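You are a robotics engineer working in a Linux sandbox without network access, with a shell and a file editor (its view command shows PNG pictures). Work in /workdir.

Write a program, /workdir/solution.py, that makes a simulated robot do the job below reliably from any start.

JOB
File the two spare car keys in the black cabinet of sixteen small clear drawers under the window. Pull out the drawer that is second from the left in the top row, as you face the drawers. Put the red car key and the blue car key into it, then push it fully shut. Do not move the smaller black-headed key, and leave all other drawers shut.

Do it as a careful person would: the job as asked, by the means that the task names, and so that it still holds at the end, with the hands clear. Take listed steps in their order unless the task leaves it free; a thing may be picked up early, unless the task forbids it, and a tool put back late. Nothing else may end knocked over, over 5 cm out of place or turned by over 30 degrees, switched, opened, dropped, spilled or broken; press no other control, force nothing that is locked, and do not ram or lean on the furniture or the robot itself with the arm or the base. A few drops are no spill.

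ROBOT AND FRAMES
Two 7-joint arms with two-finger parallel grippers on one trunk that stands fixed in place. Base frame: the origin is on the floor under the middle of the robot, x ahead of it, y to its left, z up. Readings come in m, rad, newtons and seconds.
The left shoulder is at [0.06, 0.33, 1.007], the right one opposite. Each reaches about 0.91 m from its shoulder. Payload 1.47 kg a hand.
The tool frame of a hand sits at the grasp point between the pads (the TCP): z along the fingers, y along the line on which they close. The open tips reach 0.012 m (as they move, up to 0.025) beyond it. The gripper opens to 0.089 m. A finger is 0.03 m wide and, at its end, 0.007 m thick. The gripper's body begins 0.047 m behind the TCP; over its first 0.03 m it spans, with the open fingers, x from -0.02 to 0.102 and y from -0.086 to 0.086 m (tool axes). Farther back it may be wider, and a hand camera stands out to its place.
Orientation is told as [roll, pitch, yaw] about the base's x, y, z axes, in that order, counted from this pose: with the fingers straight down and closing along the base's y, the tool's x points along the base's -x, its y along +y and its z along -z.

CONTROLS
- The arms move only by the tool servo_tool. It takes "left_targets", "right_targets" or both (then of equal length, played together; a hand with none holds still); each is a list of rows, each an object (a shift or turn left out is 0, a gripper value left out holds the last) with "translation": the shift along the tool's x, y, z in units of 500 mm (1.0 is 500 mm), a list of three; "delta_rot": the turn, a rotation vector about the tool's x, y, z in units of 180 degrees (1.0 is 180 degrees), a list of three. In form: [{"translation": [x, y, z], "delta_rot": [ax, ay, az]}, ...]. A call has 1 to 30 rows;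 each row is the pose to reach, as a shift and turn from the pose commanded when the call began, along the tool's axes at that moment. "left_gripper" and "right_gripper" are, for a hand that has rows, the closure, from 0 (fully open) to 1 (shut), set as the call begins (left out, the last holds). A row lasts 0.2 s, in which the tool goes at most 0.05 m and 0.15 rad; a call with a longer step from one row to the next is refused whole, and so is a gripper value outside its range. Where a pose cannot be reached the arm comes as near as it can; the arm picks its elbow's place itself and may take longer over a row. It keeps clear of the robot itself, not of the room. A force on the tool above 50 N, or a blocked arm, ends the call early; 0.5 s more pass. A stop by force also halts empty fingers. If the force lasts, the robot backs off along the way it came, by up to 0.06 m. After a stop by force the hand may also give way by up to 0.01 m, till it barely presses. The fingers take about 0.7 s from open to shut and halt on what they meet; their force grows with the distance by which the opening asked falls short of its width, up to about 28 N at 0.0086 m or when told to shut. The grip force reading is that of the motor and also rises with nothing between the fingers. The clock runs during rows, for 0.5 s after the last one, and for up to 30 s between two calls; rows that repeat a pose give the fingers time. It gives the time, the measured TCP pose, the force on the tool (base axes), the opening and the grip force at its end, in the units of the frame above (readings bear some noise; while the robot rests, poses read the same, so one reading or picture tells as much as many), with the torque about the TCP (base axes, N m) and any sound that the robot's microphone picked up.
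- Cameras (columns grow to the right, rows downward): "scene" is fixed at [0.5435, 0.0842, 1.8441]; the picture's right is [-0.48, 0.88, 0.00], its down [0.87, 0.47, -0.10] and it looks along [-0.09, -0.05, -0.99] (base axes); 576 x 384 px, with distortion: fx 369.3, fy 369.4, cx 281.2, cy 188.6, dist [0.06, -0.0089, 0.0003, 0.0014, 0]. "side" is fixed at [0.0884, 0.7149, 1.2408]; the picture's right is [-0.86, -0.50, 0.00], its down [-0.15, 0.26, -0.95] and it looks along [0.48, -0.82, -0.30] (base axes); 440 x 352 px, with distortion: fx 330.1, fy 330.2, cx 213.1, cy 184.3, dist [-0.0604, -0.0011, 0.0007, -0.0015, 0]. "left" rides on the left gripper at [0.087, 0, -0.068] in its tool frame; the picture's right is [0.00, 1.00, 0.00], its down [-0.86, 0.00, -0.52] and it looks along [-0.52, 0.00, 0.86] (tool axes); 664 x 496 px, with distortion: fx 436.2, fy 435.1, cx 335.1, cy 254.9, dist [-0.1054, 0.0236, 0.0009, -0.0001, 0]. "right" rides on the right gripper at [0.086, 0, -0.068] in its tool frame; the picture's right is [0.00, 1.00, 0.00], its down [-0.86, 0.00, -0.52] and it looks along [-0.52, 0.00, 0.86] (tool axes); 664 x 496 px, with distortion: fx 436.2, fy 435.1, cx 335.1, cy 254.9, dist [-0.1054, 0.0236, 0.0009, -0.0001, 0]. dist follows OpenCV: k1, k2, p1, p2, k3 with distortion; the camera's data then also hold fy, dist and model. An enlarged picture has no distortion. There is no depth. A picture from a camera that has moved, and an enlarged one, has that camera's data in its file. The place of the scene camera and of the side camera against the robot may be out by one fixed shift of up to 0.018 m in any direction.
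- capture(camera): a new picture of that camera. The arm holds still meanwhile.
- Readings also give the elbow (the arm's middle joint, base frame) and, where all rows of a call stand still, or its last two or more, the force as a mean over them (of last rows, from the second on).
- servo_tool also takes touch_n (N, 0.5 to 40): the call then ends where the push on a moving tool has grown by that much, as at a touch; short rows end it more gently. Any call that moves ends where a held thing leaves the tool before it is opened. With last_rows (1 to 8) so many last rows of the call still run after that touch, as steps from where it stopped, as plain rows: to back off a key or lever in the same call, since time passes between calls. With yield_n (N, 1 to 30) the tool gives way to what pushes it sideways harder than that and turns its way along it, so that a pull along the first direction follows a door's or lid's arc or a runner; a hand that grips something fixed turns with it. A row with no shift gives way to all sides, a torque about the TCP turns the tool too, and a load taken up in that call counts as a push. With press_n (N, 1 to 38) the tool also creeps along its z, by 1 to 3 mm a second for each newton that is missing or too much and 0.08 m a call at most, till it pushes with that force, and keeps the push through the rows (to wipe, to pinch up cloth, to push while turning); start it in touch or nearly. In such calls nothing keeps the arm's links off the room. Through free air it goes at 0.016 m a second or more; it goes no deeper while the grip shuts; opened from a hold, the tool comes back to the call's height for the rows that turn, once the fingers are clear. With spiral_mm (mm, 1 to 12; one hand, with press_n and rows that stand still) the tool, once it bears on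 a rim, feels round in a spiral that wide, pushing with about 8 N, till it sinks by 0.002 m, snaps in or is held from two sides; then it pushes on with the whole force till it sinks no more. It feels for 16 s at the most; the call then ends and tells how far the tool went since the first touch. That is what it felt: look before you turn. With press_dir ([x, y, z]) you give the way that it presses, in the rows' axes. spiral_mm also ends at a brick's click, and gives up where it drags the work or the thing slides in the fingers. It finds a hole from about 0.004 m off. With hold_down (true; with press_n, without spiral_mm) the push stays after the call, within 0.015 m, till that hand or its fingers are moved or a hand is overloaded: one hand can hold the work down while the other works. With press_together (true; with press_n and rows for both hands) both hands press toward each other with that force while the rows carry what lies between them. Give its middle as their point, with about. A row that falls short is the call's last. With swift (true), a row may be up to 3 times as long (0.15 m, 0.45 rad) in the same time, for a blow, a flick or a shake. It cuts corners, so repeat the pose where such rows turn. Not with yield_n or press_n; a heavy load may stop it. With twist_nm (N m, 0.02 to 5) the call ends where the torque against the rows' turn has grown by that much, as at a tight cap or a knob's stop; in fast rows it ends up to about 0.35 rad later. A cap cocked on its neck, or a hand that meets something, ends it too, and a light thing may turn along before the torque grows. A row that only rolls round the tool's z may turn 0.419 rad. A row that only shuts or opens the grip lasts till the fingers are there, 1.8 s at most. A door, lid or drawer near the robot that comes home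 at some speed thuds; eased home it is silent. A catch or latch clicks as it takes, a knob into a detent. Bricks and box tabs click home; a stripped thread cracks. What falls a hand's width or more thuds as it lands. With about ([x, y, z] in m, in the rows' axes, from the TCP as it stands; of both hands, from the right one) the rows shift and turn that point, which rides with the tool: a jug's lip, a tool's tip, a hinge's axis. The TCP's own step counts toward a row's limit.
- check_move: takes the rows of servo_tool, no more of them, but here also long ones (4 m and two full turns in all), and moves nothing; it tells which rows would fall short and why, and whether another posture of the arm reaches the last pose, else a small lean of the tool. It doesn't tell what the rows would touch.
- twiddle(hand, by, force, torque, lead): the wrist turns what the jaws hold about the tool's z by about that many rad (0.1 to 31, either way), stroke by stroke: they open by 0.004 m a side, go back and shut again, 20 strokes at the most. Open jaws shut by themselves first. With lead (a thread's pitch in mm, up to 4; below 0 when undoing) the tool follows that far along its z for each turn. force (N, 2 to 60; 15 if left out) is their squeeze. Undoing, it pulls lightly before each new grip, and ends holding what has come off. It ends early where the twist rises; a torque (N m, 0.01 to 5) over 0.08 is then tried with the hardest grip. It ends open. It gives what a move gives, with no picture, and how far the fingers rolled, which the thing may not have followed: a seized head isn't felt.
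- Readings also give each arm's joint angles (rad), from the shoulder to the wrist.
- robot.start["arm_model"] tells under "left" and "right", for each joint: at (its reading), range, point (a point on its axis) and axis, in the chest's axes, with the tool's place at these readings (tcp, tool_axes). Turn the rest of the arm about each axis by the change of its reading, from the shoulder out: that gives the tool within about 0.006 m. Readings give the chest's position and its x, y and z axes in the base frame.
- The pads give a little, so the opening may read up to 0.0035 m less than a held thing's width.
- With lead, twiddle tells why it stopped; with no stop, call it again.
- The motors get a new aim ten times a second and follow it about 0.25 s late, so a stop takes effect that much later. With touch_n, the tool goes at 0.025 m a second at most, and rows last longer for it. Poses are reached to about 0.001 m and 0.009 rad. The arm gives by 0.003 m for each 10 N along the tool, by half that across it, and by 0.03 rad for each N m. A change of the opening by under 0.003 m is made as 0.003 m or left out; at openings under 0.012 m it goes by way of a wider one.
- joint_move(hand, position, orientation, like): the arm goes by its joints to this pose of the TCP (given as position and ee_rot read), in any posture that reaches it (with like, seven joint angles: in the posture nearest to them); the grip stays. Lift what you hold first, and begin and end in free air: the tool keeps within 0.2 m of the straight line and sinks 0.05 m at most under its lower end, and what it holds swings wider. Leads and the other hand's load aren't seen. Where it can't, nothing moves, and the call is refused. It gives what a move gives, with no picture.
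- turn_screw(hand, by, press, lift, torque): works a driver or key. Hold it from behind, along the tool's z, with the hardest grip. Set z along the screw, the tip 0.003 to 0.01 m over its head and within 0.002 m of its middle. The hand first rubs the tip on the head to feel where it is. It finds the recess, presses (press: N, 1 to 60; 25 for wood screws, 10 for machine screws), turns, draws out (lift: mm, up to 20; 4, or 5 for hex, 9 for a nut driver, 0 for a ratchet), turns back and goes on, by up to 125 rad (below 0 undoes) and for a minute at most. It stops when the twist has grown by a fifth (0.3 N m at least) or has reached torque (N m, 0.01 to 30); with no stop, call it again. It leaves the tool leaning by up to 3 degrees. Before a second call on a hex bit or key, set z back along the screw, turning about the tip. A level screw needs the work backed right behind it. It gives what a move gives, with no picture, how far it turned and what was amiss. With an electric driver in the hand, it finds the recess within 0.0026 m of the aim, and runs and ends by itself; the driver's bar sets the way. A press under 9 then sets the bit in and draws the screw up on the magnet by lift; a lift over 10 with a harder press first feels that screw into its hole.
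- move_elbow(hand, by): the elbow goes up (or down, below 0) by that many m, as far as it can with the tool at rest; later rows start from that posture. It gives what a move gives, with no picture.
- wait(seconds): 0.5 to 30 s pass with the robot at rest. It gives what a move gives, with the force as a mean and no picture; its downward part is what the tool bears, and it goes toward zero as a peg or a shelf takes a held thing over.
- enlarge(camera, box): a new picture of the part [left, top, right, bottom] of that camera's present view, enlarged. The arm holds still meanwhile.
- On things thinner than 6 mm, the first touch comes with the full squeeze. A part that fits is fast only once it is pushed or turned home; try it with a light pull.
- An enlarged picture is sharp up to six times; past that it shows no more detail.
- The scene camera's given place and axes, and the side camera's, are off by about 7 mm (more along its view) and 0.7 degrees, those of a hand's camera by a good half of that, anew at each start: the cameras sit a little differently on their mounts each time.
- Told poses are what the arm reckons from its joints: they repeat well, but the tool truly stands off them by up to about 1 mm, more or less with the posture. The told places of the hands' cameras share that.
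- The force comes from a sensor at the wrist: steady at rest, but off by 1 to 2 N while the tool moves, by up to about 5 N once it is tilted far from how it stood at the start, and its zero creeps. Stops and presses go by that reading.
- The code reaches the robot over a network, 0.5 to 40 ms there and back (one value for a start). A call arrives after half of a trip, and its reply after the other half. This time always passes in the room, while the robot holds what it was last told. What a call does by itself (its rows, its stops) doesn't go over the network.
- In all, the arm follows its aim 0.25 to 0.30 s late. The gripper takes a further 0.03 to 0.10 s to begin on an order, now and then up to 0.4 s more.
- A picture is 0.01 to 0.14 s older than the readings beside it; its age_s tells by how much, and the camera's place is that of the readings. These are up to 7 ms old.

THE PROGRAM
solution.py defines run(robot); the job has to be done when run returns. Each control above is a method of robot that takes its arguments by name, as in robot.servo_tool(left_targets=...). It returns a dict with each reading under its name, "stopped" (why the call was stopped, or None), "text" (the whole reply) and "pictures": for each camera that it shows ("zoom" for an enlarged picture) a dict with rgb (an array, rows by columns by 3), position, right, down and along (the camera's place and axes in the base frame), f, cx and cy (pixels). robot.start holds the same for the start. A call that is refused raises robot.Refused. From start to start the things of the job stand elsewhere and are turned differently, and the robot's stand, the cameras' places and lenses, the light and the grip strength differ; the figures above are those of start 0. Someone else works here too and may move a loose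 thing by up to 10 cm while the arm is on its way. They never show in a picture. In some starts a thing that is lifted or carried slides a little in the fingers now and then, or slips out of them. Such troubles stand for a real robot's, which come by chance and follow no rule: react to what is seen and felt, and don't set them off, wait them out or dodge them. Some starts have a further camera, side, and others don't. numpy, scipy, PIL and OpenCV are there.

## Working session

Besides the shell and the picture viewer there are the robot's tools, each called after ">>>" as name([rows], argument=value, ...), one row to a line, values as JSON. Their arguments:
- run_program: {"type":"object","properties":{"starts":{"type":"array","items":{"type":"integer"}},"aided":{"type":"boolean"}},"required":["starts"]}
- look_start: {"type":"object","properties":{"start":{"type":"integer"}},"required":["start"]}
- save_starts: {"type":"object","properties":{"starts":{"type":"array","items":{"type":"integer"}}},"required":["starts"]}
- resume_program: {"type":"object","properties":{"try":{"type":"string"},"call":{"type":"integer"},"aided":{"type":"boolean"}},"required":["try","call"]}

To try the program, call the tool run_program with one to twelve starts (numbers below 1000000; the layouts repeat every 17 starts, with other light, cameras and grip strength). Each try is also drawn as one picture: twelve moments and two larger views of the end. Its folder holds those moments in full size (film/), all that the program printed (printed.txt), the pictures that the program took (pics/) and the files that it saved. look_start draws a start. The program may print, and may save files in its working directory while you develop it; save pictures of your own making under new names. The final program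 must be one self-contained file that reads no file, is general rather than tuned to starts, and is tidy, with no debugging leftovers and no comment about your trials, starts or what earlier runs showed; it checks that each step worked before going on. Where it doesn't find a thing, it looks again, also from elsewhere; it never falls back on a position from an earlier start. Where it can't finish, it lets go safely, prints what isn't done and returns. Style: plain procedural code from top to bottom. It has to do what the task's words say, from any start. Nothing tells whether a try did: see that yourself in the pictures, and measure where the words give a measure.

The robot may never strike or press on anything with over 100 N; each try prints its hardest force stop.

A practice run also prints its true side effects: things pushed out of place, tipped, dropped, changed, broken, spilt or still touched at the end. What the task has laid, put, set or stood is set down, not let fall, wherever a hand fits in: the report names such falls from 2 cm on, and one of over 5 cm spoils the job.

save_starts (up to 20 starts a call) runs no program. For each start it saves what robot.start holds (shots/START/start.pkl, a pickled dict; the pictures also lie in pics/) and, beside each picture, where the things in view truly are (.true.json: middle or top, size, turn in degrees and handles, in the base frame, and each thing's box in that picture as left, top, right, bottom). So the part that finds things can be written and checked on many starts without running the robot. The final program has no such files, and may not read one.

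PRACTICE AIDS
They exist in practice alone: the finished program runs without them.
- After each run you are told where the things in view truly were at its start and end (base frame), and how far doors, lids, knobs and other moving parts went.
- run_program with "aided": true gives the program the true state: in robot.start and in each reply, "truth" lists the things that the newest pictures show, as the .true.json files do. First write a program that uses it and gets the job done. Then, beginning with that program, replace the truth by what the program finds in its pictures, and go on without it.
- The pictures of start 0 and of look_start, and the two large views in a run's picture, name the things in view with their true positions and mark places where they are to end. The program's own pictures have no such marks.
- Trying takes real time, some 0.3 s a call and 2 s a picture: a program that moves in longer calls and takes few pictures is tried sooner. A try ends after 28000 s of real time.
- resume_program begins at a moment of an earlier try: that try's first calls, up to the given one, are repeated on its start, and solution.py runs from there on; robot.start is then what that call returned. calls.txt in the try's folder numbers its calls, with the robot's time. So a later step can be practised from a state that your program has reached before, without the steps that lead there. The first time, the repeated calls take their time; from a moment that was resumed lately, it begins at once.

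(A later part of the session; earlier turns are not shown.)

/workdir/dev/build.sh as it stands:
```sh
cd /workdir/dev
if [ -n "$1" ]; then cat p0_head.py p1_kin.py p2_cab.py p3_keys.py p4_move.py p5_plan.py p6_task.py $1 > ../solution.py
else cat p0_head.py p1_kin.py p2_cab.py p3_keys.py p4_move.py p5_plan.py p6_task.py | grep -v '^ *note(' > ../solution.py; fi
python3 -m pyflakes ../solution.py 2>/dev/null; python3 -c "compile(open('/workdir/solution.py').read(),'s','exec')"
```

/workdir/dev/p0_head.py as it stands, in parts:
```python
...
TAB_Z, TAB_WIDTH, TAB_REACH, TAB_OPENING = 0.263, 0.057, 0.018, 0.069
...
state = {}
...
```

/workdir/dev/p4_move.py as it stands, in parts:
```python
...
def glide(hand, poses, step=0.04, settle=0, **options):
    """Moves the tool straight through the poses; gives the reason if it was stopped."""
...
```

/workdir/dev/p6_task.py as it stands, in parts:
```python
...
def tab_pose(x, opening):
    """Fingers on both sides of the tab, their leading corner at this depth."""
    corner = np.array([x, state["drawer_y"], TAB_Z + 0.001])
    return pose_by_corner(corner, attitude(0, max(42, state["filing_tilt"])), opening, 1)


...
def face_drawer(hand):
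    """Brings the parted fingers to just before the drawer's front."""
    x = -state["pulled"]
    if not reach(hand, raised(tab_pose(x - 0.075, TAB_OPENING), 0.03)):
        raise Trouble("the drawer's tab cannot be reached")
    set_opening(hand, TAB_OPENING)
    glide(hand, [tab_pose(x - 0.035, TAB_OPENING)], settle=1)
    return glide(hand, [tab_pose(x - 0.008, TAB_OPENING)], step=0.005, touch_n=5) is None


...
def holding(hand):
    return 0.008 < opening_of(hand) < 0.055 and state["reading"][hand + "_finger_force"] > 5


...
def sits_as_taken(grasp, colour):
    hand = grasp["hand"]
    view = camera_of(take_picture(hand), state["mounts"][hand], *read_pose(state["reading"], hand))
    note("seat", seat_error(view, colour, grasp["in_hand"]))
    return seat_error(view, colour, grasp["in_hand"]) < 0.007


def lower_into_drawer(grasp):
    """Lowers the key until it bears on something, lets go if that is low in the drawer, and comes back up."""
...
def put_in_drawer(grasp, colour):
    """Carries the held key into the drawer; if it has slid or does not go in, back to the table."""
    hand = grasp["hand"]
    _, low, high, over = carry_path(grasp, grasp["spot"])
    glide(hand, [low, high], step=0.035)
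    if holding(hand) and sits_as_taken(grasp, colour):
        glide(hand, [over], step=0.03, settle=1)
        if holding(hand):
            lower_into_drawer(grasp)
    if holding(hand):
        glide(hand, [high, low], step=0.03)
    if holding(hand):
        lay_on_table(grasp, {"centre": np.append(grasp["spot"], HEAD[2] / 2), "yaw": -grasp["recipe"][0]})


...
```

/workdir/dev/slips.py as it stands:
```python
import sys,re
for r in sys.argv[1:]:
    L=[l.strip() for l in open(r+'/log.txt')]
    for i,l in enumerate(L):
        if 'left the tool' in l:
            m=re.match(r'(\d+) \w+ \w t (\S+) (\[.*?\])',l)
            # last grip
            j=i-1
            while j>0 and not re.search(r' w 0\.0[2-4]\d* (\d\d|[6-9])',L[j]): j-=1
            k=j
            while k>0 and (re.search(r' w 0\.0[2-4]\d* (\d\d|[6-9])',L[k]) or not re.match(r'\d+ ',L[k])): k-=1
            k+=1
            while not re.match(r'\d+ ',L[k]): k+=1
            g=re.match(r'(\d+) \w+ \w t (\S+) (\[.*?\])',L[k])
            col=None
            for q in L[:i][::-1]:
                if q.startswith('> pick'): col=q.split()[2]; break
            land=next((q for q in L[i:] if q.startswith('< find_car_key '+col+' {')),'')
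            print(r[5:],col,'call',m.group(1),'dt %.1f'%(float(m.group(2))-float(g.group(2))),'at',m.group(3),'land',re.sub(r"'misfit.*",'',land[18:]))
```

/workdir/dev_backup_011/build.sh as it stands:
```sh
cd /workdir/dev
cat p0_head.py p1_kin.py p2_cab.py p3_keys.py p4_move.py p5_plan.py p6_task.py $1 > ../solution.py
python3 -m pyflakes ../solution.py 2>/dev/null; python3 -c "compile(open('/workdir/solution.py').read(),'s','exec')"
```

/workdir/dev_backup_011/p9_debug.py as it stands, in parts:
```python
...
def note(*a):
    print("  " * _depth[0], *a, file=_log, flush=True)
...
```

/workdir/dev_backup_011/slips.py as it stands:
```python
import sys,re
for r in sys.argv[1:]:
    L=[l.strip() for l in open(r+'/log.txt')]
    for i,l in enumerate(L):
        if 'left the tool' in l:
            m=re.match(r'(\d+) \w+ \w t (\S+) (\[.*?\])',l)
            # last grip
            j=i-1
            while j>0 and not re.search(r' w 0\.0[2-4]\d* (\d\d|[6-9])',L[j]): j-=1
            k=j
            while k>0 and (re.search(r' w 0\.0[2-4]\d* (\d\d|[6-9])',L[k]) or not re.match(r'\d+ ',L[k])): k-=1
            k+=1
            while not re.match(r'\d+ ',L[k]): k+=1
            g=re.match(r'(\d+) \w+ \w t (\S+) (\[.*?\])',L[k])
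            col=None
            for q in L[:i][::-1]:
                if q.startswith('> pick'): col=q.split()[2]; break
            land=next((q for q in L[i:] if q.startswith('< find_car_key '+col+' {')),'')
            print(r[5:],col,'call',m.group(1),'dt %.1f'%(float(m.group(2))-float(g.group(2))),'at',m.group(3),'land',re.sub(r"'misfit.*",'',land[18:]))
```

```bash
cd /workdir; python3 dev/summ.py runs/012_*; python3 dev/slips.py runs/012_* | cut -c1-150
```

```text
012_start114 seek move B(0,50n) open p-1.0 R(180,12) s1 h5 B(0,12) s2 h7 shut p-1.1 | F3.3@77 small 3mm/5
012_start115 seek move R(270,45) move B(0,30) open p-1.4 R(180,28) s2 h8 B(0,28) s2 h13 shut p-1.5 | F4.9@70 small 1mm/0
012_start116 seek open p-3.1 R(0,26) s2 h6 B(180,26) s2 h13 shut p-3.0 | F5.9@18 small 0mm/0
012_start117 seek move R(0,20) open p-0.5 R(0,32) s1 h6 B(180,32) SLIP@90 notin seek B(180,32) SLIP@113 notin seek B(180,32) s1 h13 shut p-0.2 | F3.6@51 small 1mm/0
012_start118 seek move B(0,20) SLIP@35 move B(0,20) open p-0.0 R(180,20) s1 h5 B-miss B(0,20) s0 h9 shut p-0.2 | F2.6@69 small 0mm/0
012_start205 seek move B(270,45) open p-0.7 R(0,16) s1 h3 B(180,16) s0 h13 shut p-0.2 | F3.0@52 small 5mm/5
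012_start206 seek move R(0,38^) open p-1.4 R(0,26) s2 h6 B(0,26) s2 h13 shut p-1.2 | F4.0@53 small 0mm/0
012_start207 seek move R(180,20) SLIP@37 open p-0.7 R(180,20) s2 h4 B(0,28) SLIP@87 notin seek B(0,20) s0 h7 shut p-0.6 | F3.6@18 small 2mm/0
012_start208 seek open p-1.6 R(0,16) SLIP@50 notin seek R(0,16) s1 h4 B(180,24) s2 h13 shut p-1.5 | F3.9@12 small 2mm/0
012_start209 seek open p-2.3 R(180,20) s0 h4 B(0,12) s1 h8 shut p-2.2 | F2.8@33 small 0mm/0
012_start210 seek move R(90,45) open p-0.3 R(0,12) s0 SLIP@73 B(180,12) s3 h16 shut p-0.6 | F4.0@53 small 0mm/0
012_start211 seek move R(180,38n) open p-0.7 R(180,12) s0 h3 B(180,12) SLIP@91 notin seek B(180,12) s0 h12 shut p-0.6 | F4.7@55 small 1mm/0
012_start117 blue call 90 dt 3.4 at [-283.  -132.1   87.5] land e {'centre': array([-0.308, -0.179,  0.006]), 'yaw': 107.6406}
012_start117 blue call 113 dt 6.0 at [-209.6  -21.   346.8] land e {'centre': array([-0.204, -0.018,  0.006]), 'yaw': -179.9047}
012_start118 blue call 35 dt 3.8 at [-214.9 -129.    80.9] land e {'centre': array([-0.193, -0.177,  0.006]), 'yaw': 39.5183}
012_start207 red call 37 dt 4.6 at [-246.5   49.5   80.4] land  {'centre': array([-0.232,  0.066,  0.006]), 'yaw': 149.4513}
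012_start207 blue call 87 dt 4.4 at [-260.3  -82.1  262.9] land e {'centre': array([-0.261, -0.076,  0.006]), 'yaw': -0.6294}
012_start208 red call 50 dt 3.1 at [-213.2  -71.9   87.7] land  {'centre': array([-0.227, -0.07 ,  0.006]), 'yaw': -58.2923}
012_start210 red call 73 dt 11.5 at [-65.8  47.4 293.8] land 
012_start211 blue call 91 dt 3.3 at [-183.4 -124.2   94.7] land e {'centre': array([-0.208, -0.13 ,  0.006]), 'yaw': 161.46}
```

```bash
cd /workdir; grep -n -B8 -A14 "left the tool" runs/012_start210/log.txt | cut -c1-260; cat runs/012_start210/printed.txt | tail -5; ls runs/012_start210
```

```text
87-   67 servo l t 105.2 [-269.6   35.1   29.2] F [0.3, -0.5, 0.1] w 0.032 26.1   
88-   68 servo l t 107.0 [-272.9   34.9   79.7] F [0.3, -0.2, -0.2] w 0.032 26.2   
89- < pick red {'recipe': (0, 12, 0.0025, 0.024), 'hand': 'left', 'spot': array([-0.26 ,  0.049])}
90- > put_in_drawer red
91-   69 servo l t 110.5 [-260.9   48.4  345.3] F [0.1, -0.5, -0.6] w 0.032 25.7   
92-   picture 10
93-   seat 3.122502256758253e-17
94-   72 servo l t 113.6 [-80.6  49.  344.7] F [0.0, -0.2, -0.1] w 0.032 26.2   
95:   73 servo l t 116.7 [-65.8  47.4 293.8] F [0.2, -0.3, -0.1] w 0.0052 2.7 {'touch_n': 3} stopped in row 14 (left hand): the held thing left the tool; the commanded pose is now the measured one 
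96-   74 servo l t 117.5 [-69.2  47.6 297.8] F [0.0, 0.0, -0.1] w 0.0 19.6   
97-   75 servo l t 119.8 [-81.3  47.7 345.5] F [0.3, -0.2, -0.2] w 0.0 18.8   
98- < put_in_drawer red None
99- > is_in_drawer red
100-   76 joint l t 121.4 [-115.9   48.2  378.7] F [0.2, -0.2, 0.3] w 0.0 18.8   
101-   77 servo l t 123.0 [-115.5   48.6  379. ] F [0.2, -0.2, 0.2] w 0.0888 0.0   
102-   picture 11
103-   drawer red -0.07447679340839386 0.049167998135089874 (0.04252944141626358, 0.03141218051314354)
104- < is_in_drawer red True
105- > make_fileable blue
106- < make_fileable blue {'recipe': (180, 12, 0.0025, 0.024), 'hand': 'left', 'spot': array([-0.26 ,  0.049])}
107- > pick blue
108-   80 joint l t 126.2 [-322.4 -164.7  272.8] F [0.6, -0.1, 0.0] w 0.0888 0.2   
109-   81 joint l t 128.3 [-172.8 -165.1  123.8] F [0.1, -0.3, 0.0] w 0.0888 0.1   
In the drawer: red and blue. The drawer is shut.
calls.txt
film
film.png
log.txt
pics
printed.txt
shots.pkl
solution.py
```

>>> run_program(starts=[301,302,303,304,305,306,307,308,309,310,311,312])

```text
start 301: the program ran to its end; ended at 184 s after 114 calls; force stops 0; side effects: none; picture: runs/013_start301/film.png
truly, at the start (base frame, m): top second sundries cabinet drawer middle [0.81, 0.059, 0.958], slid to 0.0 (shut 0.0, open 0.125); car key middle [0.538, -0.014, 0.716], turned 174.0 degrees; car key middle [0.697, -0.098, 0.717], turned -23.0 degrees
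truly, at the end (base frame, m): top second sundries cabinet drawer middle [0.81, 0.059, 0.958], slid to -0.0 (shut 0.0, open 0.125); car key middle [0.82, 0.058, 0.948], turned -178.0 degrees; car key middle [0.785, 0.059, 0.952], turned 0.0 degrees
truly, parts that move: top second sundries cabinet drawer slides from 0 (shut) to 125 (open) mm: 0 at the start, 0 to 124.8 on the way, -0 at the end; top right sundries cabinet drawer slides from 0 (shut) to 125 (open) mm: 0 at the start, 0 to 0 on the way, 0 at the end; top third sundries cabinet drawer slides from 0 (shut) to 125 (open) mm: 0 at the start, 0 to 0 on the way, 0 at the end; second right sundries cabinet drawer slides from 0 (shut) to 125 (open) mm: 0 at the start, 0 to 0 on the way, 0 at the end; second third sundries cabinet drawer slides from 0 (shut) to 125 (open) mm: 0 at the start, 0 to 0 on the way, 0 at the end; second second sundries cabinet drawer slides from 0 (shut) to 125 (open) mm: 0 at the start, 0 to 0 on the way, 0 at the end; third right sundries cabinet drawer slides from 0 (shut) to 125 (open) mm: 0 at the start, 0 to 0 on the way, 0 at the end; third third sundries cabinet drawer slides from 0 (shut) to 125 (open) mm: 0 at the start, 0 to 0 on the way, 0 at the end
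In the drawer: red and blue. The drawer is shut.

start 302: the program ran to its end; ended at 207 s after 128 calls; force stops 0; side effects: none; picture: runs/013_start302/film.png
truly, at the start (base frame, m): top second sundries cabinet drawer middle [0.91, -0.091, 0.958], slid to 0.0 (shut 0.0, open 0.125); car key middle [0.786, 0.057, 0.716], turned 101.0 degrees; top second sundries cabinet drawer inside top [0.912, -0.091, 0.941], turned -90.0 degrees; car key middle [0.743, -0.083, 0.716], turned 35.0 degrees
truly, at the end (base frame, m): top second sundries cabinet drawer middle [0.91, -0.091, 0.958], slid to -0.0 (shut 0.0, open 0.125); car key middle [0.916, -0.089, 0.948], turned -179.0 degrees; top second sundries cabinet drawer inside top [0.912, -0.091, 0.941], turned -90.0 degrees; car key middle [0.901, -0.091, 0.954], turned -1.0 degrees
truly, parts that move: top second sundries cabinet drawer slides from 0 (shut) to 125 (open) mm: 0 at the start, 0 to 124.7 on the way, -0 at the end; top third sundries cabinet drawer slides from 0 (shut) to 125 (open) mm: 0 at the start, 0 to 0 on the way, 0 at the end; top right sundries cabinet drawer slides from 0 (shut) to 125 (open) mm: 0 at the start, 0 to 0 on the way, 0 at the end; second third sundries cabinet drawer slides from 0 (shut) to 125 (open) mm: 0 at the start, 0 to 0 on the way, 0 at the end; second right sundries cabinet drawer slides from 0 (shut) to 125 (open) mm: 0 at the start, 0 to 0 on the way, 0 at the end; second second sundries cabinet drawer slides from 0 (shut) to 125 (open) mm: 0 at the start, 0 to 0 on the way, 0 at the end; top left sundries cabinet drawer slides from 0 (shut) to 125 (open) mm: 0 at the start, 0 to 0 on the way, 0 at the end; third third sundries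 cabinet drawer slides from 0 (shut) to 125 (open) mm: 0 at the start, 0 to 0 on the way, 0 at the end
In the drawer: red and blue. The drawer is shut.

start 303: the program ran to its end; ended at 154 s after 96 calls; force stops 0; side effects: none; picture: runs/013_start303/film.png
truly, at the start (base frame, m): top second sundries cabinet drawer middle [0.86, 0.009, 0.958], slid to 0.0 (shut 0.0, open 0.125); car key middle [0.532, 0.066, 0.716], turned -44.0 degrees; top second sundries cabinet drawer inside top [0.861, 0.009, 0.941], turned -90.0 degrees; car key middle [0.439, -0.162, 0.716], turned 164.0 degrees
truly, at the end (base frame, m): top second sundries cabinet drawer middle [0.86, 0.009, 0.958], slid to -0.0 (shut 0.0, open 0.125); car key middle [0.883, 0.009, 0.947], turned -1.0 degrees; car key middle [0.838, 0.009, 0.96], turned 180.0 degrees
truly, parts that move: top second sundries cabinet drawer slides from 0 (shut) to 125 (open) mm: 0 at the start, 0 to 124.8 on the way, -0 at the end; top right sundries cabinet drawer slides from 0 (shut) to 125 (open) mm: 0 at the start, 0 to 0 on the way, 0 at the end; top third sundries cabinet drawer slides from 0 (shut) to 125 (open) mm: 0 at the start, 0 to 0 on the way, 0 at the end; second right sundries cabinet drawer slides from 0 (shut) to 125 (open) mm: 0 at the start, 0 to 0 on the way, 0 at the end; second third sundries cabinet drawer slides from 0 (shut) to 125 (open) mm: 0 at the start, 0 to 0 on the way, 0 at the end; second second sundries cabinet drawer slides from 0 (shut) to 125 (open) mm: 0 at the start, 0 to 0 on the way, 0 at the end; third right sundries cabinet drawer slides from 0 (shut) to 125 (open) mm: 0 at the start, 0 to 0 on the way, 0 at the end; third third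 sundries cabinet drawer slides from 0 (shut) to 125 (open) mm: 0 at the start, 0 to 0 on the way, 0 at the end
In the drawer: red and blue. The drawer is shut.

start 304: the program ran to its end; ended at 199 s after 121 calls; force stops 0; side effects: none; picture: runs/013_start304/film.png
truly, at the start (base frame, m): top second sundries cabinet drawer middle [0.91, 0.059, 0.958], slid to 0.0 (shut 0.0, open 0.125); car key middle [0.684, 0.106, 0.716], turned 55.0 degrees; top second sundries cabinet drawer inside top [0.911, 0.059, 0.941], turned -90.0 degrees; car key middle [0.524, -0.188, 0.716], turned 86.0 degrees
truly, at the end (base frame, m): top second sundries cabinet drawer middle [0.91, 0.059, 0.958], slid to -0.0 (shut 0.0, open 0.125); car key middle [0.932, 0.059, 0.947], turned 0.0 degrees; car key middle [0.886, 0.059, 0.96], turned 180.0 degrees
truly, parts that move: top second sundries cabinet drawer slides from 0 (shut) to 125 (open) mm: 0 at the start, 0 to 124.8 on the way, -0 at the end; top right sundries cabinet drawer slides from 0 (shut) to 125 (open) mm: 0 at the start, 0 to 0 on the way, 0 at the end; top third sundries cabinet drawer slides from 0 (shut) to 125 (open) mm: 0 at the start, 0 to 0 on the way, 0 at the end; second right sundries cabinet drawer slides from 0 (shut) to 125 (open) mm: 0 at the start, 0 to 0 on the way, 0 at the end; second third sundries cabinet drawer slides from 0 (shut) to 125 (open) mm: 0 at the start, 0 to 0 on the way, 0 at the end; second second sundries cabinet drawer slides from 0 (shut) to 125 (open) mm: 0 at the start, 0 to 0 on the way, 0 at the end; third right sundries cabinet drawer slides from 0 (shut) to 125 (open) mm: 0 at the start, 0 to 0 on the way, 0 at the end; third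 third sundries cabinet drawer slides from 0 (shut) to 125 (open) mm: 0 at the start, 0 to 0 on the way, 0 at the end
In the drawer: red and blue. The drawer is shut.

start 305: the program ran to its end; ended at 202 s after 131 calls; force stops 0; side effects: none; picture: runs/013_start305/film.png
truly, at the start (base frame, m): top second sundries cabinet drawer middle [0.86, 0.059, 0.958], slid to 0.0 (shut 0.0, open 0.125); car key middle [0.571, 0.22, 0.716], turned 170.0 degrees; top second sundries cabinet drawer inside top [0.861, 0.059, 0.941], turned -90.0 degrees; car key middle [0.618, -0.19, 0.716], turned 48.0 degrees
truly, at the end (base frame, m): top second sundries cabinet drawer middle [0.86, 0.059, 0.958], slid to -0.0 (shut 0.0, open 0.125); car key middle [0.872, 0.06, 0.948], turned 178.0 degrees; car key middle [0.854, 0.058, 0.953], turned 0.0 degrees
truly, parts that move: top second sundries cabinet drawer slides from 0 (shut) to 125 (open) mm: 0 at the start, 0 to 124.7 on the way, -0 at the end; top right sundries cabinet drawer slides from 0 (shut) to 125 (open) mm: 0 at the start, 0 to 0 on the way, 0 at the end; top third sundries cabinet drawer slides from 0 (shut) to 125 (open) mm: 0 at the start, 0 to 0 on the way, 0 at the end; second right sundries cabinet drawer slides from 0 (shut) to 125 (open) mm: 0 at the start, 0 to 0 on the way, 0 at the end; second third sundries cabinet drawer slides from 0 (shut) to 125 (open) mm: 0 at the start, 0 to 0 on the way, 0 at the end; second second sundries cabinet drawer slides from 0 (shut) to 125 (open) mm: 0 at the start, 0 to 0 on the way, 0 at the end; third right sundries cabinet drawer slides from 0 (shut) to 125 (open) mm: 0 at the start, 0 to 0 on the way, 0 at the end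; third third sundries cabinet drawer slides from 0 (shut) to 125 (open) mm: 0 at the start, 0 to 0 on the way, 0 at the end
In the drawer: red and blue. The drawer is shut.

start 306: the program ran to its end; ended at 162 s after 95 calls; force stops 0; side effects: none; picture: runs/013_start306/film.png
truly, at the start (base frame, m): top second sundries cabinet drawer middle [0.81, 0.059, 0.958], slid to 0.0 (shut 0.0, open 0.125); car key middle [0.362, 0.118, 0.716], turned -60.0 degrees; top second sundries cabinet drawer inside top [0.811, 0.059, 0.941], turned -90.0 degrees; car key middle [0.504, -0.016, 0.716], turned -151.0 degrees
truly, at the end (base frame, m): top second sundries cabinet drawer middle [0.81, 0.059, 0.958], slid to 0.0 (shut 0.0, open 0.125); car key middle [0.831, 0.058, 0.947], turned -1.0 degrees; car key middle [0.788, 0.058, 0.96], turned -180.0 degrees
truly, parts that move: top second sundries cabinet drawer slides from 0 (shut) to 125 (open) mm: 0 at the start, 0 to 124.8 on the way, 0 at the end; top right sundries cabinet drawer slides from 0 (shut) to 125 (open) mm: 0 at the start, 0 to 0 on the way, 0 at the end; top third sundries cabinet drawer slides from 0 (shut) to 125 (open) mm: 0 at the start, 0 to 0 on the way, 0 at the end; second right sundries cabinet drawer slides from 0 (shut) to 125 (open) mm: 0 at the start, 0 to 0 on the way, 0 at the end; second third sundries cabinet drawer slides from 0 (shut) to 125 (open) mm: 0 at the start, 0 to 0 on the way, 0 at the end; second second sundries cabinet drawer slides from 0 (shut) to 125 (open) mm: 0 at the start, 0 to 0 on the way, 0 at the end; third right sundries cabinet drawer slides from 0 (shut) to 125 (open) mm: 0 at the start, 0 to 0 on the way, 0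 at the end; third third sundries cabinet drawer slides from 0 (shut) to 125 (open) mm: 0 at the start, 0 to 0 on the way, 0 at the end
In the drawer: red and blue. The drawer is shut.

start 307: the program ran to its end; ended at 190 s after 113 calls; force stops 0; side effects: none; picture: runs/013_start307/film.png
truly, at the start (base frame, m): top second sundries cabinet drawer middle [0.86, 0.109, 0.958], slid to 0.0 (shut 0.0, open 0.125); car key middle [0.561, 0.063, 0.716], turned -33.0 degrees; top second sundries cabinet drawer inside top [0.861, 0.109, 0.941], turned -90.0 degrees; car key middle [0.719, -0.007, 0.716], turned 108.0 degrees
truly, at the end (base frame, m): top second sundries cabinet drawer middle [0.86, 0.109, 0.958], slid to -0.0 (shut 0.0, open 0.125); car key middle [0.879, 0.109, 0.947], turned 0.0 degrees; car key middle [0.834, 0.109, 0.96], turned -180.0 degrees
truly, parts that move: top second sundries cabinet drawer slides from 0 (shut) to 125 (open) mm: 0 at the start, 0 to 124.8 on the way, -0 at the end; top right sundries cabinet drawer slides from 0 (shut) to 125 (open) mm: 0 at the start, 0 to 0 on the way, 0 at the end; top third sundries cabinet drawer slides from 0 (shut) to 125 (open) mm: 0 at the start, 0 to 0 on the way, 0 at the end; second right sundries cabinet drawer slides from 0 (shut) to 125 (open) mm: 0 at the start, 0 to 0 on the way, 0 at the end; second third sundries cabinet drawer slides from 0 (shut) to 125 (open) mm: 0 at the start, 0 to 0 on the way, 0 at the end; second second sundries cabinet drawer slides from 0 (shut) to 125 (open) mm: 0 at the start, 0 to 0 on the way, 0 at the end; third right sundries cabinet drawer slides from 0 (shut) to 125 (open) mm: 0 at the start, 0 to 0 on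 the way, 0 at the end; third third sundries cabinet drawer slides from 0 (shut) to 125 (open) mm: 0 at the start, 0 to 0 on the way, 0 at the end
In the drawer: red and blue. The drawer is shut.

start 308: the program ran to its end; ended at 160 s after 96 calls; force stops 0; side effects: none; picture: runs/013_start308/film.png
truly, at the start (base frame, m): top second sundries cabinet drawer middle [0.86, 0.009, 0.958], slid to 0.0 (shut 0.0, open 0.125); car key middle [0.727, -0.142, 0.716], turned -9.0 degrees; top second sundries cabinet drawer inside top [0.861, 0.009, 0.941], turned -90.0 degrees; car key middle [0.511, -0.196, 0.716], turned -45.0 degrees
truly, at the end (base frame, m): top second sundries cabinet drawer middle [0.86, 0.009, 0.958], slid to -0.0 (shut 0.0, open 0.125); car key middle [0.886, 0.009, 0.947], turned 0.0 degrees; car key middle [0.841, 0.005, 0.959], turned 0.0 degrees
truly, parts that move: top second sundries cabinet drawer slides from 0 (shut) to 125 (open) mm: 0 at the start, 0 to 124.8 on the way, -0 at the end; top right sundries cabinet drawer slides from 0 (shut) to 125 (open) mm: 0 at the start, 0 to 0 on the way, 0 at the end; top third sundries cabinet drawer slides from 0 (shut) to 125 (open) mm: 0 at the start, 0 to 0 on the way, 0 at the end; second right sundries cabinet drawer slides from 0 (shut) to 125 (open) mm: 0 at the start, 0 to 0 on the way, 0 at the end; second third sundries cabinet drawer slides from 0 (shut) to 125 (open) mm: 0 at the start, 0 to 0 on the way, 0 at the end; second second sundries cabinet drawer slides from 0 (shut) to 125 (open) mm: 0 at the start, 0 to 0 on the way, 0 at the end; third right sundries cabinet drawer slides from 0 (shut) to 125 (open) mm: 0 at the start, 0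 to 0 on the way, 0 at the end; third third sundries cabinet drawer slides from 0 (shut) to 125 (open) mm: 0 at the start, 0 to 0 on the way, 0 at the end
In the drawer: red and blue. The drawer is shut.

start 309: the program ran to its end; ended at 188 s after 110 calls; force stops 0; side effects: none; picture: runs/013_start309/film.png
truly, at the start (base frame, m): top second sundries cabinet drawer middle [0.86, 0.059, 0.958], slid to 0.0 (shut 0.0, open 0.125); car key middle [0.634, 0.121, 0.716], turned 114.0 degrees; top second sundries cabinet drawer inside top [0.861, 0.059, 0.941], turned -90.0 degrees; car key middle [0.62, -0.207, 0.716], turned 8.0 degrees
truly, at the end (base frame, m): top second sundries cabinet drawer middle [0.86, 0.059, 0.958], slid to -0.0 (shut 0.0, open 0.125); car key middle [0.861, 0.058, 0.947], turned 178.0 degrees; car key middle [0.857, 0.058, 0.96], turned 1.0 degrees
truly, parts that move: top second sundries cabinet drawer slides from 0 (shut) to 125 (open) mm: 0 at the start, 0 to 124.8 on the way, -0 at the end; top third sundries cabinet drawer slides from 0 (shut) to 125 (open) mm: 0 at the start, 0 to 0 on the way, 0 at the end; top right sundries cabinet drawer slides from 0 (shut) to 125 (open) mm: 0 at the start, 0 to 0 on the way, 0 at the end; second third sundries cabinet drawer slides from 0 (shut) to 125 (open) mm: 0 at the start, 0 to 0 on the way, 0 at the end; second right sundries cabinet drawer slides from 0 (shut) to 125 (open) mm: 0 at the start, 0 to 0 on the way, 0 at the end; second second sundries cabinet drawer slides from 0 (shut) to 125 (open) mm: 0 at the start, 0 to 0 on the way, 0 at the end; third third sundries cabinet drawer slides from 0 (shut) to 125 (open) mm: 0 at the start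, 0 to 0 on the way, 0 at the end; third right sundries cabinet drawer slides from 0 (shut) to 125 (open) mm: 0 at the start, 0 to 0 on the way, 0 at the end
In the drawer: red and blue. The drawer is shut.

start 310: the program ran to its end; ended at 155 s after 94 calls; force stops 0; side effects: none; picture: runs/013_start310/film.png
truly, at the start (base frame, m): top second sundries cabinet drawer middle [0.86, 0.109, 0.958], slid to 0.0 (shut 0.0, open 0.125); car key middle [0.561, -0.022, 0.716], turned -67.0 degrees; car key middle [0.543, 0.085, 0.716], turned -174.0 degrees
truly, at the end (base frame, m): top second sundries cabinet drawer middle [0.86, 0.109, 0.958], slid to -0.0 (shut 0.0, open 0.125); car key middle [0.883, 0.111, 0.947], turned 1.0 degrees; car key middle [0.837, 0.109, 0.96], turned 180.0 degrees
truly, parts that move: top second sundries cabinet drawer slides from 0 (shut) to 125 (open) mm: 0 at the start, 0 to 124.7 on the way, -0 at the end; top third sundries cabinet drawer slides from 0 (shut) to 125 (open) mm: 0 at the start, 0 to 0 on the way, 0 at the end; top right sundries cabinet drawer slides from 0 (shut) to 125 (open) mm: 0 at the start, 0 to 0 on the way, 0 at the end; second third sundries cabinet drawer slides from 0 (shut) to 125 (open) mm: 0 at the start, 0 to 0 on the way, 0 at the end; second right sundries cabinet drawer slides from 0 (shut) to 125 (open) mm: 0 at the start, 0 to 0 on the way, 0 at the end; second second sundries cabinet drawer slides from 0 (shut) to 125 (open) mm: 0 at the start, 0 to 0 on the way, 0 at the end; third third sundries cabinet drawer slides from 0 (shut) to 125 (open) mm: 0 at the start, 0 to 0 on the way, 0 at the end; third right sundries cabinet drawer slides from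 0 (shut) to 125 (open) mm: 0 at the start, 0 to 0 on the way, 0 at the end
In the drawer: red and blue. The drawer is shut.

start 311: the program ran to its end; ended at 181 s after 116 calls; force stops 0; side effects: none; picture: runs/013_start311/film.png
truly, at the start (base frame, m): top second sundries cabinet drawer middle [0.76, -0.041, 0.958], slid to 0.0 (shut 0.0, open 0.125); car key middle [0.539, 0.084, 0.716], turned -146.0 degrees; top second sundries cabinet drawer inside top [0.762, -0.041, 0.941], turned -90.0 degrees; car key middle [0.528, -0.155, 0.716], turned 5.0 degrees
truly, at the end (base frame, m): top second sundries cabinet drawer middle [0.76, -0.041, 0.958], slid to -0.0 (shut 0.0, open 0.125); car key middle [0.772, -0.042, 0.948], turned -178.0 degrees; top second sundries cabinet drawer inside top [0.762, -0.041, 0.941], turned -90.0 degrees; car key middle [0.736, -0.041, 0.952], turned -1.0 degrees
truly, parts that move: top second sundries cabinet drawer slides from 0 (shut) to 125 (open) mm: 0 at the start, 0 to 124.8 on the way, -0 at the end; top right sundries cabinet drawer slides from 0 (shut) to 125 (open) mm: 0 at the start, 0 to 0 on the way, 0 at the end; top third sundries cabinet drawer slides from 0 (shut) to 125 (open) mm: 0 at the start, 0 to 0 on the way, 0 at the end; second right sundries cabinet drawer slides from 0 (shut) to 125 (open) mm: 0 at the start, 0 to 0 on the way, 0 at the end; second third sundries cabinet drawer slides from 0 (shut) to 125 (open) mm: 0 at the start, 0 to 0 on the way, 0 at the end; second second sundries cabinet drawer slides from 0 (shut) to 125 (open) mm: 0 at the start, 0 to 0 on the way, 0 at the end; third right sundries cabinet drawer slides from 0 (shut) to 125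 (open) mm: 0 at the start, 0 to 0 on the way, 0 at the end; third third sundries cabinet drawer slides from 0 (shut) to 125 (open) mm: 0 at the start, 0 to 0 on the way, 0 at the end
In the drawer: red and blue. The drawer is shut.

start 312: the program ran to its end; ended at 196 s after 117 calls; force stops 0; side effects: none; picture: runs/013_start312/film.png
truly, at the start (base frame, m): top second sundries cabinet drawer middle [0.76, 0.059, 0.958], slid to 0.0 (shut 0.0, open 0.125); car key middle [0.589, 0.011, 0.716], turned -83.0 degrees; top second sundries cabinet drawer inside top [0.761, 0.059, 0.941], turned -90.0 degrees; car key middle [0.512, -0.152, 0.716], turned 121.0 degrees
truly, at the end (base frame, m): top second sundries cabinet drawer middle [0.76, 0.059, 0.958], slid to 0.0 (shut 0.0, open 0.125); car key middle [0.782, 0.059, 0.947], turned 0.0 degrees; car key middle [0.739, 0.059, 0.96], turned -180.0 degrees
truly, parts that move: top second sundries cabinet drawer slides from 0 (shut) to 125 (open) mm: 0 at the start, 0 to 124.8 on the way, 0 at the end; top third sundries cabinet drawer slides from 0 (shut) to 125 (open) mm: 0 at the start, 0 to 0 on the way, 0 at the end; top right sundries cabinet drawer slides from 0 (shut) to 125 (open) mm: 0 at the start, 0 to 0 on the way, 0 at the end; second third sundries cabinet drawer slides from 0 (shut) to 125 (open) mm: 0 at the start, 0 to 0 on the way, 0 at the end; second right sundries cabinet drawer slides from 0 (shut) to 125 (open) mm: 0 at the start, 0 to 0 on the way, 0 at the end; second second sundries cabinet drawer slides from 0 (shut) to 125 (open) mm: 0 at the start, 0 to 0 on the way, 0 at the end; third third sundries cabinet drawer slides from 0 (shut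) to 125 (open) mm: 0 at the start, 0 to 0 on the way, 0 at the end; third right sundries cabinet drawer slides from 0 (shut) to 125 (open) mm: 0 at the start, 0 to 0 on the way, 0 at the end
In the drawer: red and blue. The drawer is shut.
```

```bash
cd /workdir; python3 dev/summ.py runs/013_*; python3 dev/slips.py runs/013_* | cut -c1-150
```

```text
013_start301 seek move B(0,50n) open p-0.7 R(180,12) s1 h4 B(0,12) s4 h7 shut p-0.9 | F5.1@55 small 2mm/0
013_start302 seek move R(270,45) move B(0,20) open p0.3 R(180,28) s1 h6 B(0,28) s0 h13 shut p0.3 | F4.5@5 small 4mm/0
013_start303 seek open p-0.8 R(0,26) s2 h7 B(180,26) s2 h12 shut p-0.6 | F2.9@2 small 0mm/0
013_start304 seek move SLIP@34 R-miss seek move R(0,20) SLIP@51 open p-1.2 R(0,32) s1 h8 B(180,32) s2 h12 shut p-1.2 | F4.3@84 small 1mm/0
013_start305 seek move B-miss move B(180,20) open p-0.9 R-miss seek R(180,20) s1 h7 B(0,20) s1 h9 shut p-1.1 | F3.6@94 small 1mm/0
013_start306 seek open p-0.5 R(0,12) s1 h3 B(180,27) s1 h12 shut p-0.6 | F4.2@37 small 2mm/0
013_start307 seek move B(270,45) open p-0.3 R(0,16) s2 h3 B(180,16) s2 h13 shut p-0.3 | F3.1@5 small 5mm/0
013_start308 seek open p-1.7 R(0,41^) s2 h-6 B(0,26) s1 h13 shut p-1.6 | F3.8@91 small 2mm/0
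013_start309 seek move R-miss seek open p-0.0 R(180,35) s2 h5 B(0,28) s1 h13 shut p-0.2 | F3.8@48 small 5mm/5
013_start310 seek open p-1.1 R(0,16) s1 h5 B(180,24) s1 h13 shut p-1.3 | F2.9@57 small 2mm/0
013_start311 seek open p-0.9 R(180,20) SLIP@49 notin seek R(180,12) s0 h5 B(0,12) s2 h8 shut p-0.9 | F3.6@2 small 1mm/0
013_start312 seek move R(90,45) open p-1.3 R-miss R(0,12) s0 h4 B(180,12) s0 h16 shut p-1.4 | F3.9@54 small 1mm/0
013_start304 red call 34 dt 1.7 at [-167.5   80.9   79.8] land  {'centre': array([-0.166,  0.081,  0.006]), 'yaw': 53.928}
013_start304 red call 51 dt 4.1 at [-241.3   48.5   80.5] land  {'centre': array([-0.213,  0.062,  0.006]), 'yaw': 39.1256}
013_start311 red call 49 dt 3.4 at [-170.2  178.6  115.7] land  {'centre': array([-0.157,  0.18 ,  0.006]), 'yaw': -178.833}
```

```bash
cd /workdir/dev; python3 - <<'EOF'
def sub(f, a, b):
    s=open(f).read()
    assert s.count(a)==1, (f,a,s.count(a))
    open(f,'w').write(s.replace(a,b))
sub('p6_task.py','''    glide(hand, [low, high], step=0.035)
    if holding(hand) and sits_as_taken(grasp, colour):
        glide(hand, [over], step=0.03, settle=1)
        if holding(hand):
            lower_into_drawer(grasp)
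    if holding(hand):
        glide(hand, [high, low], step=0.03)
''','''    if not glide(hand, [low, high], step=0.035) and holding(hand):
        if sits_as_taken(grasp, colour) and not glide(hand, [over], step=0.03, settle=1) and holding(hand):
            lower_into_drawer(grasp)
        if holding(hand):
            glide(hand, [high, low], step=0.03)
''')
sub('p6_task.py','''    glide(hand, [tab_pose(x - 0.035, TAB_OPENING)], settle=1)
    return glide(hand, [tab_pose(x - 0.008, TAB_OPENING)], step=0.005, touch_n=5) is None
''','''    if not glide(hand, [tab_pose(x - 0.035, TAB_OPENING)], settle=1):
        glide(hand, [tab_pose(x - 0.008, TAB_OPENING)], step=0.005, touch_n=5)
''')
EOF
cat > p9_force.py <<'EOF'


_sc, _ff = search_cabinet, fit_from_close_by
def search_cabinet(picture, xs, ys, yaws):
    r = _sc(picture, xs, ys, yaws)
    first = any(picture is p for p in state["robot"].start["pictures"].values())
    note("search", first, len(xs), r)
    return (0.0,) + r[1:] if first else r
_n = [1]
def fit_from_close_by():
    r = _ff()
    note("fit", r)
    if _n[0]:
        _n[0] = 0
        return False
    return r
EOF
sh build.sh "p9_debug.py p9_force.py"
```

```text
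(no output)
```

>>> run_program(starts=[25,404,413])

```text
start 25: the program ran to its end; ended at 275 s after 179 calls; force stops 0; side effects: none; picture: runs/014_start25/film.png
truly, at the start (base frame, m): top second sundries cabinet drawer middle [0.86, 0.109, 0.958], slid to 0.0 (shut 0.0, open 0.125); car key middle [0.456, 0.265, 0.716], turned 95.0 degrees; top second sundries cabinet drawer inside top [0.861, 0.109, 0.941], turned -90.0 degrees; car key middle [0.681, -0.1, 0.716], turned 10.0 degrees
truly, at the end (base frame, m): top second sundries cabinet drawer middle [0.86, 0.109, 0.958], slid to -0.0 (shut 0.0, open 0.125); car key middle [0.87, 0.11, 0.948], turned 179.0 degrees; car key middle [0.835, 0.109, 0.952], turned 0.0 degrees
truly, parts that move: top second sundries cabinet drawer slides from 0 (shut) to 125 (open) mm: 0 at the start, 0 to 124.8 on the way, -0 at the end; top third sundries cabinet drawer slides from 0 (shut) to 125 (open) mm: 0 at the start, 0 to 0 on the way, 0 at the end; top right sundries cabinet drawer slides from 0 (shut) to 125 (open) mm: 0 at the start, 0 to 0 on the way, 0 at the end; second third sundries cabinet drawer slides from 0 (shut) to 125 (open) mm: 0 at the start, 0 to 0 on the way, 0 at the end; second right sundries cabinet drawer slides from 0 (shut) to 125 (open) mm: 0 at the start, 0 to 0 on the way, 0 at the end; second second sundries cabinet drawer slides from 0 (shut) to 125 (open) mm: 0 at the start, 0 to 0 on the way, 0 at the end; third third sundries cabinet drawer slides from 0 (shut) to 125 (open) mm: 0 at the start, 0 to 0 on the way, 0 at the end; third right sundries cabinet drawer slides from 0 (shut) to 125 (open) mm: 0 at the start, 0 to 0 on the way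, 0 at the end
In the drawer: red and blue. The drawer is shut.

start 404: the program ran to its end; ended at 268 s after 164 calls; force stops 0; side effects: none; picture: runs/014_start404/film.png
truly, at the start (base frame, m): top second sundries cabinet drawer middle [0.91, -0.091, 0.958], slid to 0.0 (shut 0.0, open 0.125); car key middle [0.786, 0.057, 0.716], turned 101.0 degrees; top second sundries cabinet drawer inside top [0.911, -0.091, 0.941], turned -90.0 degrees; car key middle [0.743, -0.083, 0.716], turned 35.0 degrees
truly, at the end (base frame, m): top second sundries cabinet drawer middle [0.91, -0.091, 0.958], slid to -0.0 (shut 0.0, open 0.125); car key middle [0.914, -0.09, 0.948], turned -180.0 degrees; car key middle [0.898, -0.091, 0.953], turned 0.0 degrees
truly, parts that move: top second sundries cabinet drawer slides from 0 (shut) to 125 (open) mm: 0 at the start, 0 to 124.8 on the way, -0 at the end; top third sundries cabinet drawer slides from 0 (shut) to 125 (open) mm: 0 at the start, 0 to 0 on the way, 0 at the end; top right sundries cabinet drawer slides from 0 (shut) to 125 (open) mm: 0 at the start, 0 to 0 on the way, 0 at the end; second third sundries cabinet drawer slides from 0 (shut) to 125 (open) mm: 0 at the start, 0 to 0 on the way, 0 at the end; second second sundries cabinet drawer slides from 0 (shut) to 125 (open) mm: 0 at the start, 0 to 0 on the way, 0 at the end; second right sundries cabinet drawer slides from 0 (shut) to 125 (open) mm: 0 at the start, 0 to 0 on the way, 0 at the end; top left sundries cabinet drawer slides from 0 (shut) to 125 (open) mm: 0 at the start, 0 to 0 on the way, 0 at the end; third third sundries cabinet drawer slides from 0 (shut) to 125 (open) mm: 0 at the start, 0 to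 0 on the way, 0 at the end
In the drawer: red and blue. The drawer is shut.

start 413: the program ran to its end; ended at 218 s after 133 calls; force stops 0; side effects: none; picture: runs/014_start413/film.png
truly, at the start (base frame, m): top second sundries cabinet drawer middle [0.76, -0.041, 0.958], slid to 0.0 (shut 0.0, open 0.125); car key middle [0.539, 0.083, 0.716], turned -146.0 degrees; top second sundries cabinet drawer inside top [0.761, -0.041, 0.941], turned -90.0 degrees; car key middle [0.528, -0.155, 0.716], turned 5.0 degrees
truly, at the end (base frame, m): top second sundries cabinet drawer middle [0.76, -0.041, 0.958], slid to -0.0 (shut 0.0, open 0.125); car key middle [0.765, -0.042, 0.948], turned -180.0 degrees; top second sundries cabinet drawer inside top [0.762, -0.041, 0.941], turned -90.0 degrees; car key middle [0.735, -0.042, 0.952], turned 0.0 degrees
truly, parts that move: top second sundries cabinet drawer slides from 0 (shut) to 125 (open) mm: 0 at the start, 0 to 121.3 on the way, -0 at the end; top left sundries cabinet drawer slides from 0 (shut) to 125 (open) mm: 0 at the start, 0 to 0 on the way, 0 at the end; top third sundries cabinet drawer slides from 0 (shut) to 125 (open) mm: 0 at the start, 0 to 0 on the way, 0 at the end; top right sundries cabinet drawer slides from 0 (shut) to 125 (open) mm: 0 at the start, 0 to 0 on the way, 0 at the end; second right sundries cabinet drawer slides from 0 (shut) to 125 (open) mm: 0 at the start, 0 to 0 on the way, 0 at the end; second third sundries cabinet drawer slides from 0 (shut) to 125 (open) mm: 0 at the start, 0 to 0 on the way, 0 at the end; second second sundries cabinet drawer slides from 0 (shut) to 125 (open) mm: 0 at the start, 0 to 0 on the way, 0 at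 the end; third right sundries cabinet drawer slides from 0 (shut) to 125 (open) mm: 0 at the start, 0 to 0 on the way, 0 at the end
In the drawer: red and blue. The drawer is shut.
```

```bash
cd /workdir; python3 dev/summ.py runs/014_*; python3 dev/slips.py runs/014_* | cut -c1-150; grep -h "search .* 92\|^ *fit\|^origin" runs/014_*/log.txt | cut -c1-130
```

```text
014_start25 seek open p-1.9 R(180,16) SLIP@89 notin seek R(180,16) s0 h5 B(0,24) SLIP@135 notin seek B(0,16) s0 h8 shut p-1.8 | F3.2@73 small 3mm/5
014_start404 seek move R(270,50) move B(0,30) open p-2.7 R(180,30) s1 h1 B(0,30) s0 h13 shut p-2.7 | F4.5@104 small 3mm/0
014_start413 seek open p-1.4 R(180,20) s1 h2 B(0,12) s1 h8 shut p-1.3 | F7.4@73 small 0mm/0
014_start25 red call 89 dt 3.9 at [-284.5  -11.8   92.2] land  {'centre': array([-0.297,  0.038,  0.006]), 'yaw': 136.3657}
014_start25 blue call 135 dt 3.7 at [-170.6  -81.8  208.8] land e {'centre': array([-0.168, -0.104,  0.006]), 'yaw': 21.0196}
   search True 92 (np.float32(0.6421029), array([0.794, 0.065, 0.71 ]), np.int64(0))
   search True 92 (np.float32(0.48749998), array([0.788, 0.043, 0.71 ]), np.int64(0))
   search False 92 (np.float32(1.0), array([0.782, 0.062, 0.71 ]), np.int64(0))
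   search False 92 (np.float32(1.0), array([0.782, 0.068, 0.71 ]), np.int64(0))
   fit True
   search False 92 (np.float32(1.0), array([0.782, 0.059, 0.71 ]), np.int64(0))
   search False 92 (np.float32(1.0), array([0.782, 0.071, 0.71 ]), np.int64(0))
   fit True
   search True 92 (np.float32(0.38750002), array([ 0.836, -0.136,  0.71 ]), np.int64(0))
   search True 92 (np.float32(0.9955219), array([ 0.83 , -0.142,  0.71 ]), np.int64(0))
   search False 92 (np.float32(0.92979294), array([ 0.836, -0.133,  0.71 ]), np.int64(0))
   search False 92 (np.float32(1.0), array([ 0.848, -0.139,  0.71 ]), np.int64(0))
   fit True
   search False 92 (np.float32(0.972117), array([ 0.836, -0.136,  0.71 ]), np.int64(0))
   search False 92 (np.float32(0.99491256), array([ 0.848, -0.136,  0.71 ]), np.int64(0))
   fit True
   search True 92 (np.float32(0.47606096), array([ 0.686, -0.09 ,  0.71 ]), np.int64(0))
   search True 92 (np.float32(0.8004174), array([ 0.68 , -0.093,  0.71 ]), np.int64(0))
   search False 92 (np.float32(0.86444706), array([ 0.686, -0.084,  0.71 ]), np.int64(0))
   search False 92 (np.float32(0.9995437), array([ 0.692, -0.09 ,  0.71 ]), np.int64(0))
   fit True
   search False 92 (np.float32(0.8951219), array([ 0.692, -0.093,  0.71 ]), np.int64(0))
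   search False 92 (np.float32(0.99676895), array([ 0.692, -0.087,  0.71 ]), np.int64(0))
   fit True
```

```bash
cd /workdir; grep -A16 "> open_drawer" runs/014_start413/log.txt | cut -c1-230; grep origin runs/014_start413/log.txt; echo; grep -A16 "> open_drawer" runs/013_start311/log.txt | cut -c1-230;  grep origin runs/013_start311/log.txt; for r in runs/01[1-4]_*; do grep -h "^origin" $r/log.txt | awk -v r=$r '{print r, $0}'; done | cut -c6-120 | awk '{printf "%s %s %s %s %.2f %s %s %.4f %.4f\n",$1,$3,$4,$5,$(NF-4),$(NF-3),$(NF-2),$(NF-1),$NF}' | head -0
```

```text
 > open_drawer
   65 joint r t 108.6 [-98.9  48.6 297.2] F [-1.2, 1.8, -4.1] w 0.0888 0.0   
   66 servo r t 109.8 [-98.9  48.6 297.3] F [-1.7, 1.8, -3.6] w 0.0686 0.1   
   67 servo r t 111.0 [-58.2  48.4 268. ] F [-1.2, 2.0, -3.7] w 0.0686 0.0   
   68 servo r t 112.8 [-32.2  48.6 268.1] F [-1.3, 1.9, -3.8] w 0.0686 0.0 {'touch_n': 5}  
     69 servo r t 115.0 [-25.2  49.3 267.6] F [-2.6, 0.8, -3.5] w 0.0686 0.0 {'touch_n': 7} stopped in row 8 (right hand): the force on the tool changed by as much as was asked; the commanded pose now lies on the row's line, as fa
   < push_home right -0.0014
   71 servo r t 117.2 [-28.9  47.9 270.6] F [-1.0, 1.9, -3.5] w 0.0686 0.0   
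   72 servo r t 118.6 [-29.4  49.4 270.7] F [-2.2, 3.5, -4.1] w 0.0554 27.8   
   73 servo r t 119.4 [-29.4  49.4 270.7] F [-4.9, 4.0, -3.8] w 0.0554 27.7   
   74 servo r t 122.4 [-143.6   48.9  270.4] F [-1.4, -1.7, -3.2] w 0.0554 28.0 {'yield_n': 4}  
   75 servo r t 124.1 [-149.3   48.8  270.5] F [-2.0, -2.1, -2.0] w 0.0554 27.7 {'touch_n': 4} stopped in row 6 (right hand): the force on the tool changed by as much as was asked; the commanded pose now lies on the row's line, as
   76 servo r t 126.2 [-150.    48.8  270.3] F [-1.0, 1.5, -3.3] w 0.0693 0.0   
   77 servo r t 127.3 [-189.4   49.5  273.2] F [-1.5, 1.9, -3.1] w 0.0693 0.0   
   78 servo r t 128.5 [-224.4   49.6  303.7] F [-1.3, 1.5, -3.9] w 0.0693 0.1   
 < open_drawer None
 > pick red
 origin [ 0.687 -0.091  0.711] -0.23354195916264214 right 12 -0.001359364989195238 0.04885280749089869

 > open_drawer
   25 joint r t 43.4 [-98.4  48.4 297.4] F [-0.1, -0.3, -0.1] w 0.0888 0.0   
   26 servo r t 44.5 [-98.7  48.7 297.6] F [-0.1, -0.2, -0.1] w 0.0687 0.0   
   27 servo r t 45.8 [-58.5  48.1 267.8] F [0.0, 0.0, 0.3] w 0.0687 0.0   
   28 servo r t 47.5 [-31.8  49.6 267.9] F [-0.4, -0.1, -0.1] w 0.0687 0.1 {'touch_n': 5}  
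     29 servo r t 49.8 [-24.7  49.2 268.1] F [-2.0, -1.1, 0.3] w 0.0687 0.1 {'touch_n': 7} stopped in row 9 (right hand): the force on the tool changed by as much as was asked; the commanded pose now lies on the row's line, as far
   < push_home right -0.0009
   31 servo r t 52.0 [-27.7  49.  270.5] F [-0.4, 0.0, -0.2] w 0.0687 0.1   
   32 servo r t 53.4 [-28.6  49.2 270.2] F [-0.1, 2.5, -0.2] w 0.0556 21.3   
   33 servo r t 54.1 [-28.5  49.2 270.2] F [-2.4, 1.7, 0.1] w 0.0556 20.6   
   34 servo r t 57.2 [-142.8   49.1  270.3] F [0.2, -0.3, -0.2] w 0.056 21.1 {'yield_n': 4}  
   35 servo r t 59.9 [-153.8   49.   270.4] F [-0.1, -1.9, 0.4] w 0.056 21.1 {'touch_n': 4} stopped in row 10 (right hand): the force on the tool changed by as much as was asked; the commanded pose now lies on the row's line, as f
   36 servo r t 61.0 [-153.8   49.1  270.4] F [-0.2, -0.2, -0.1] w 0.0687 0.0   
   37 servo r t 62.1 [-194.3   49.6  272.9] F [-0.1, -0.6, 0.4] w 0.0687 0.2   
   38 servo r t 63.1 [-229.1   49.   302.9] F [-0.2, -0.4, -0.1] w 0.0687 0.1   
 < open_drawer None
 > pick red
 origin [ 0.686 -0.09   0.709] -0.31372640028096155 right 12 -0.00086129811408759 0.049070921747623196
```

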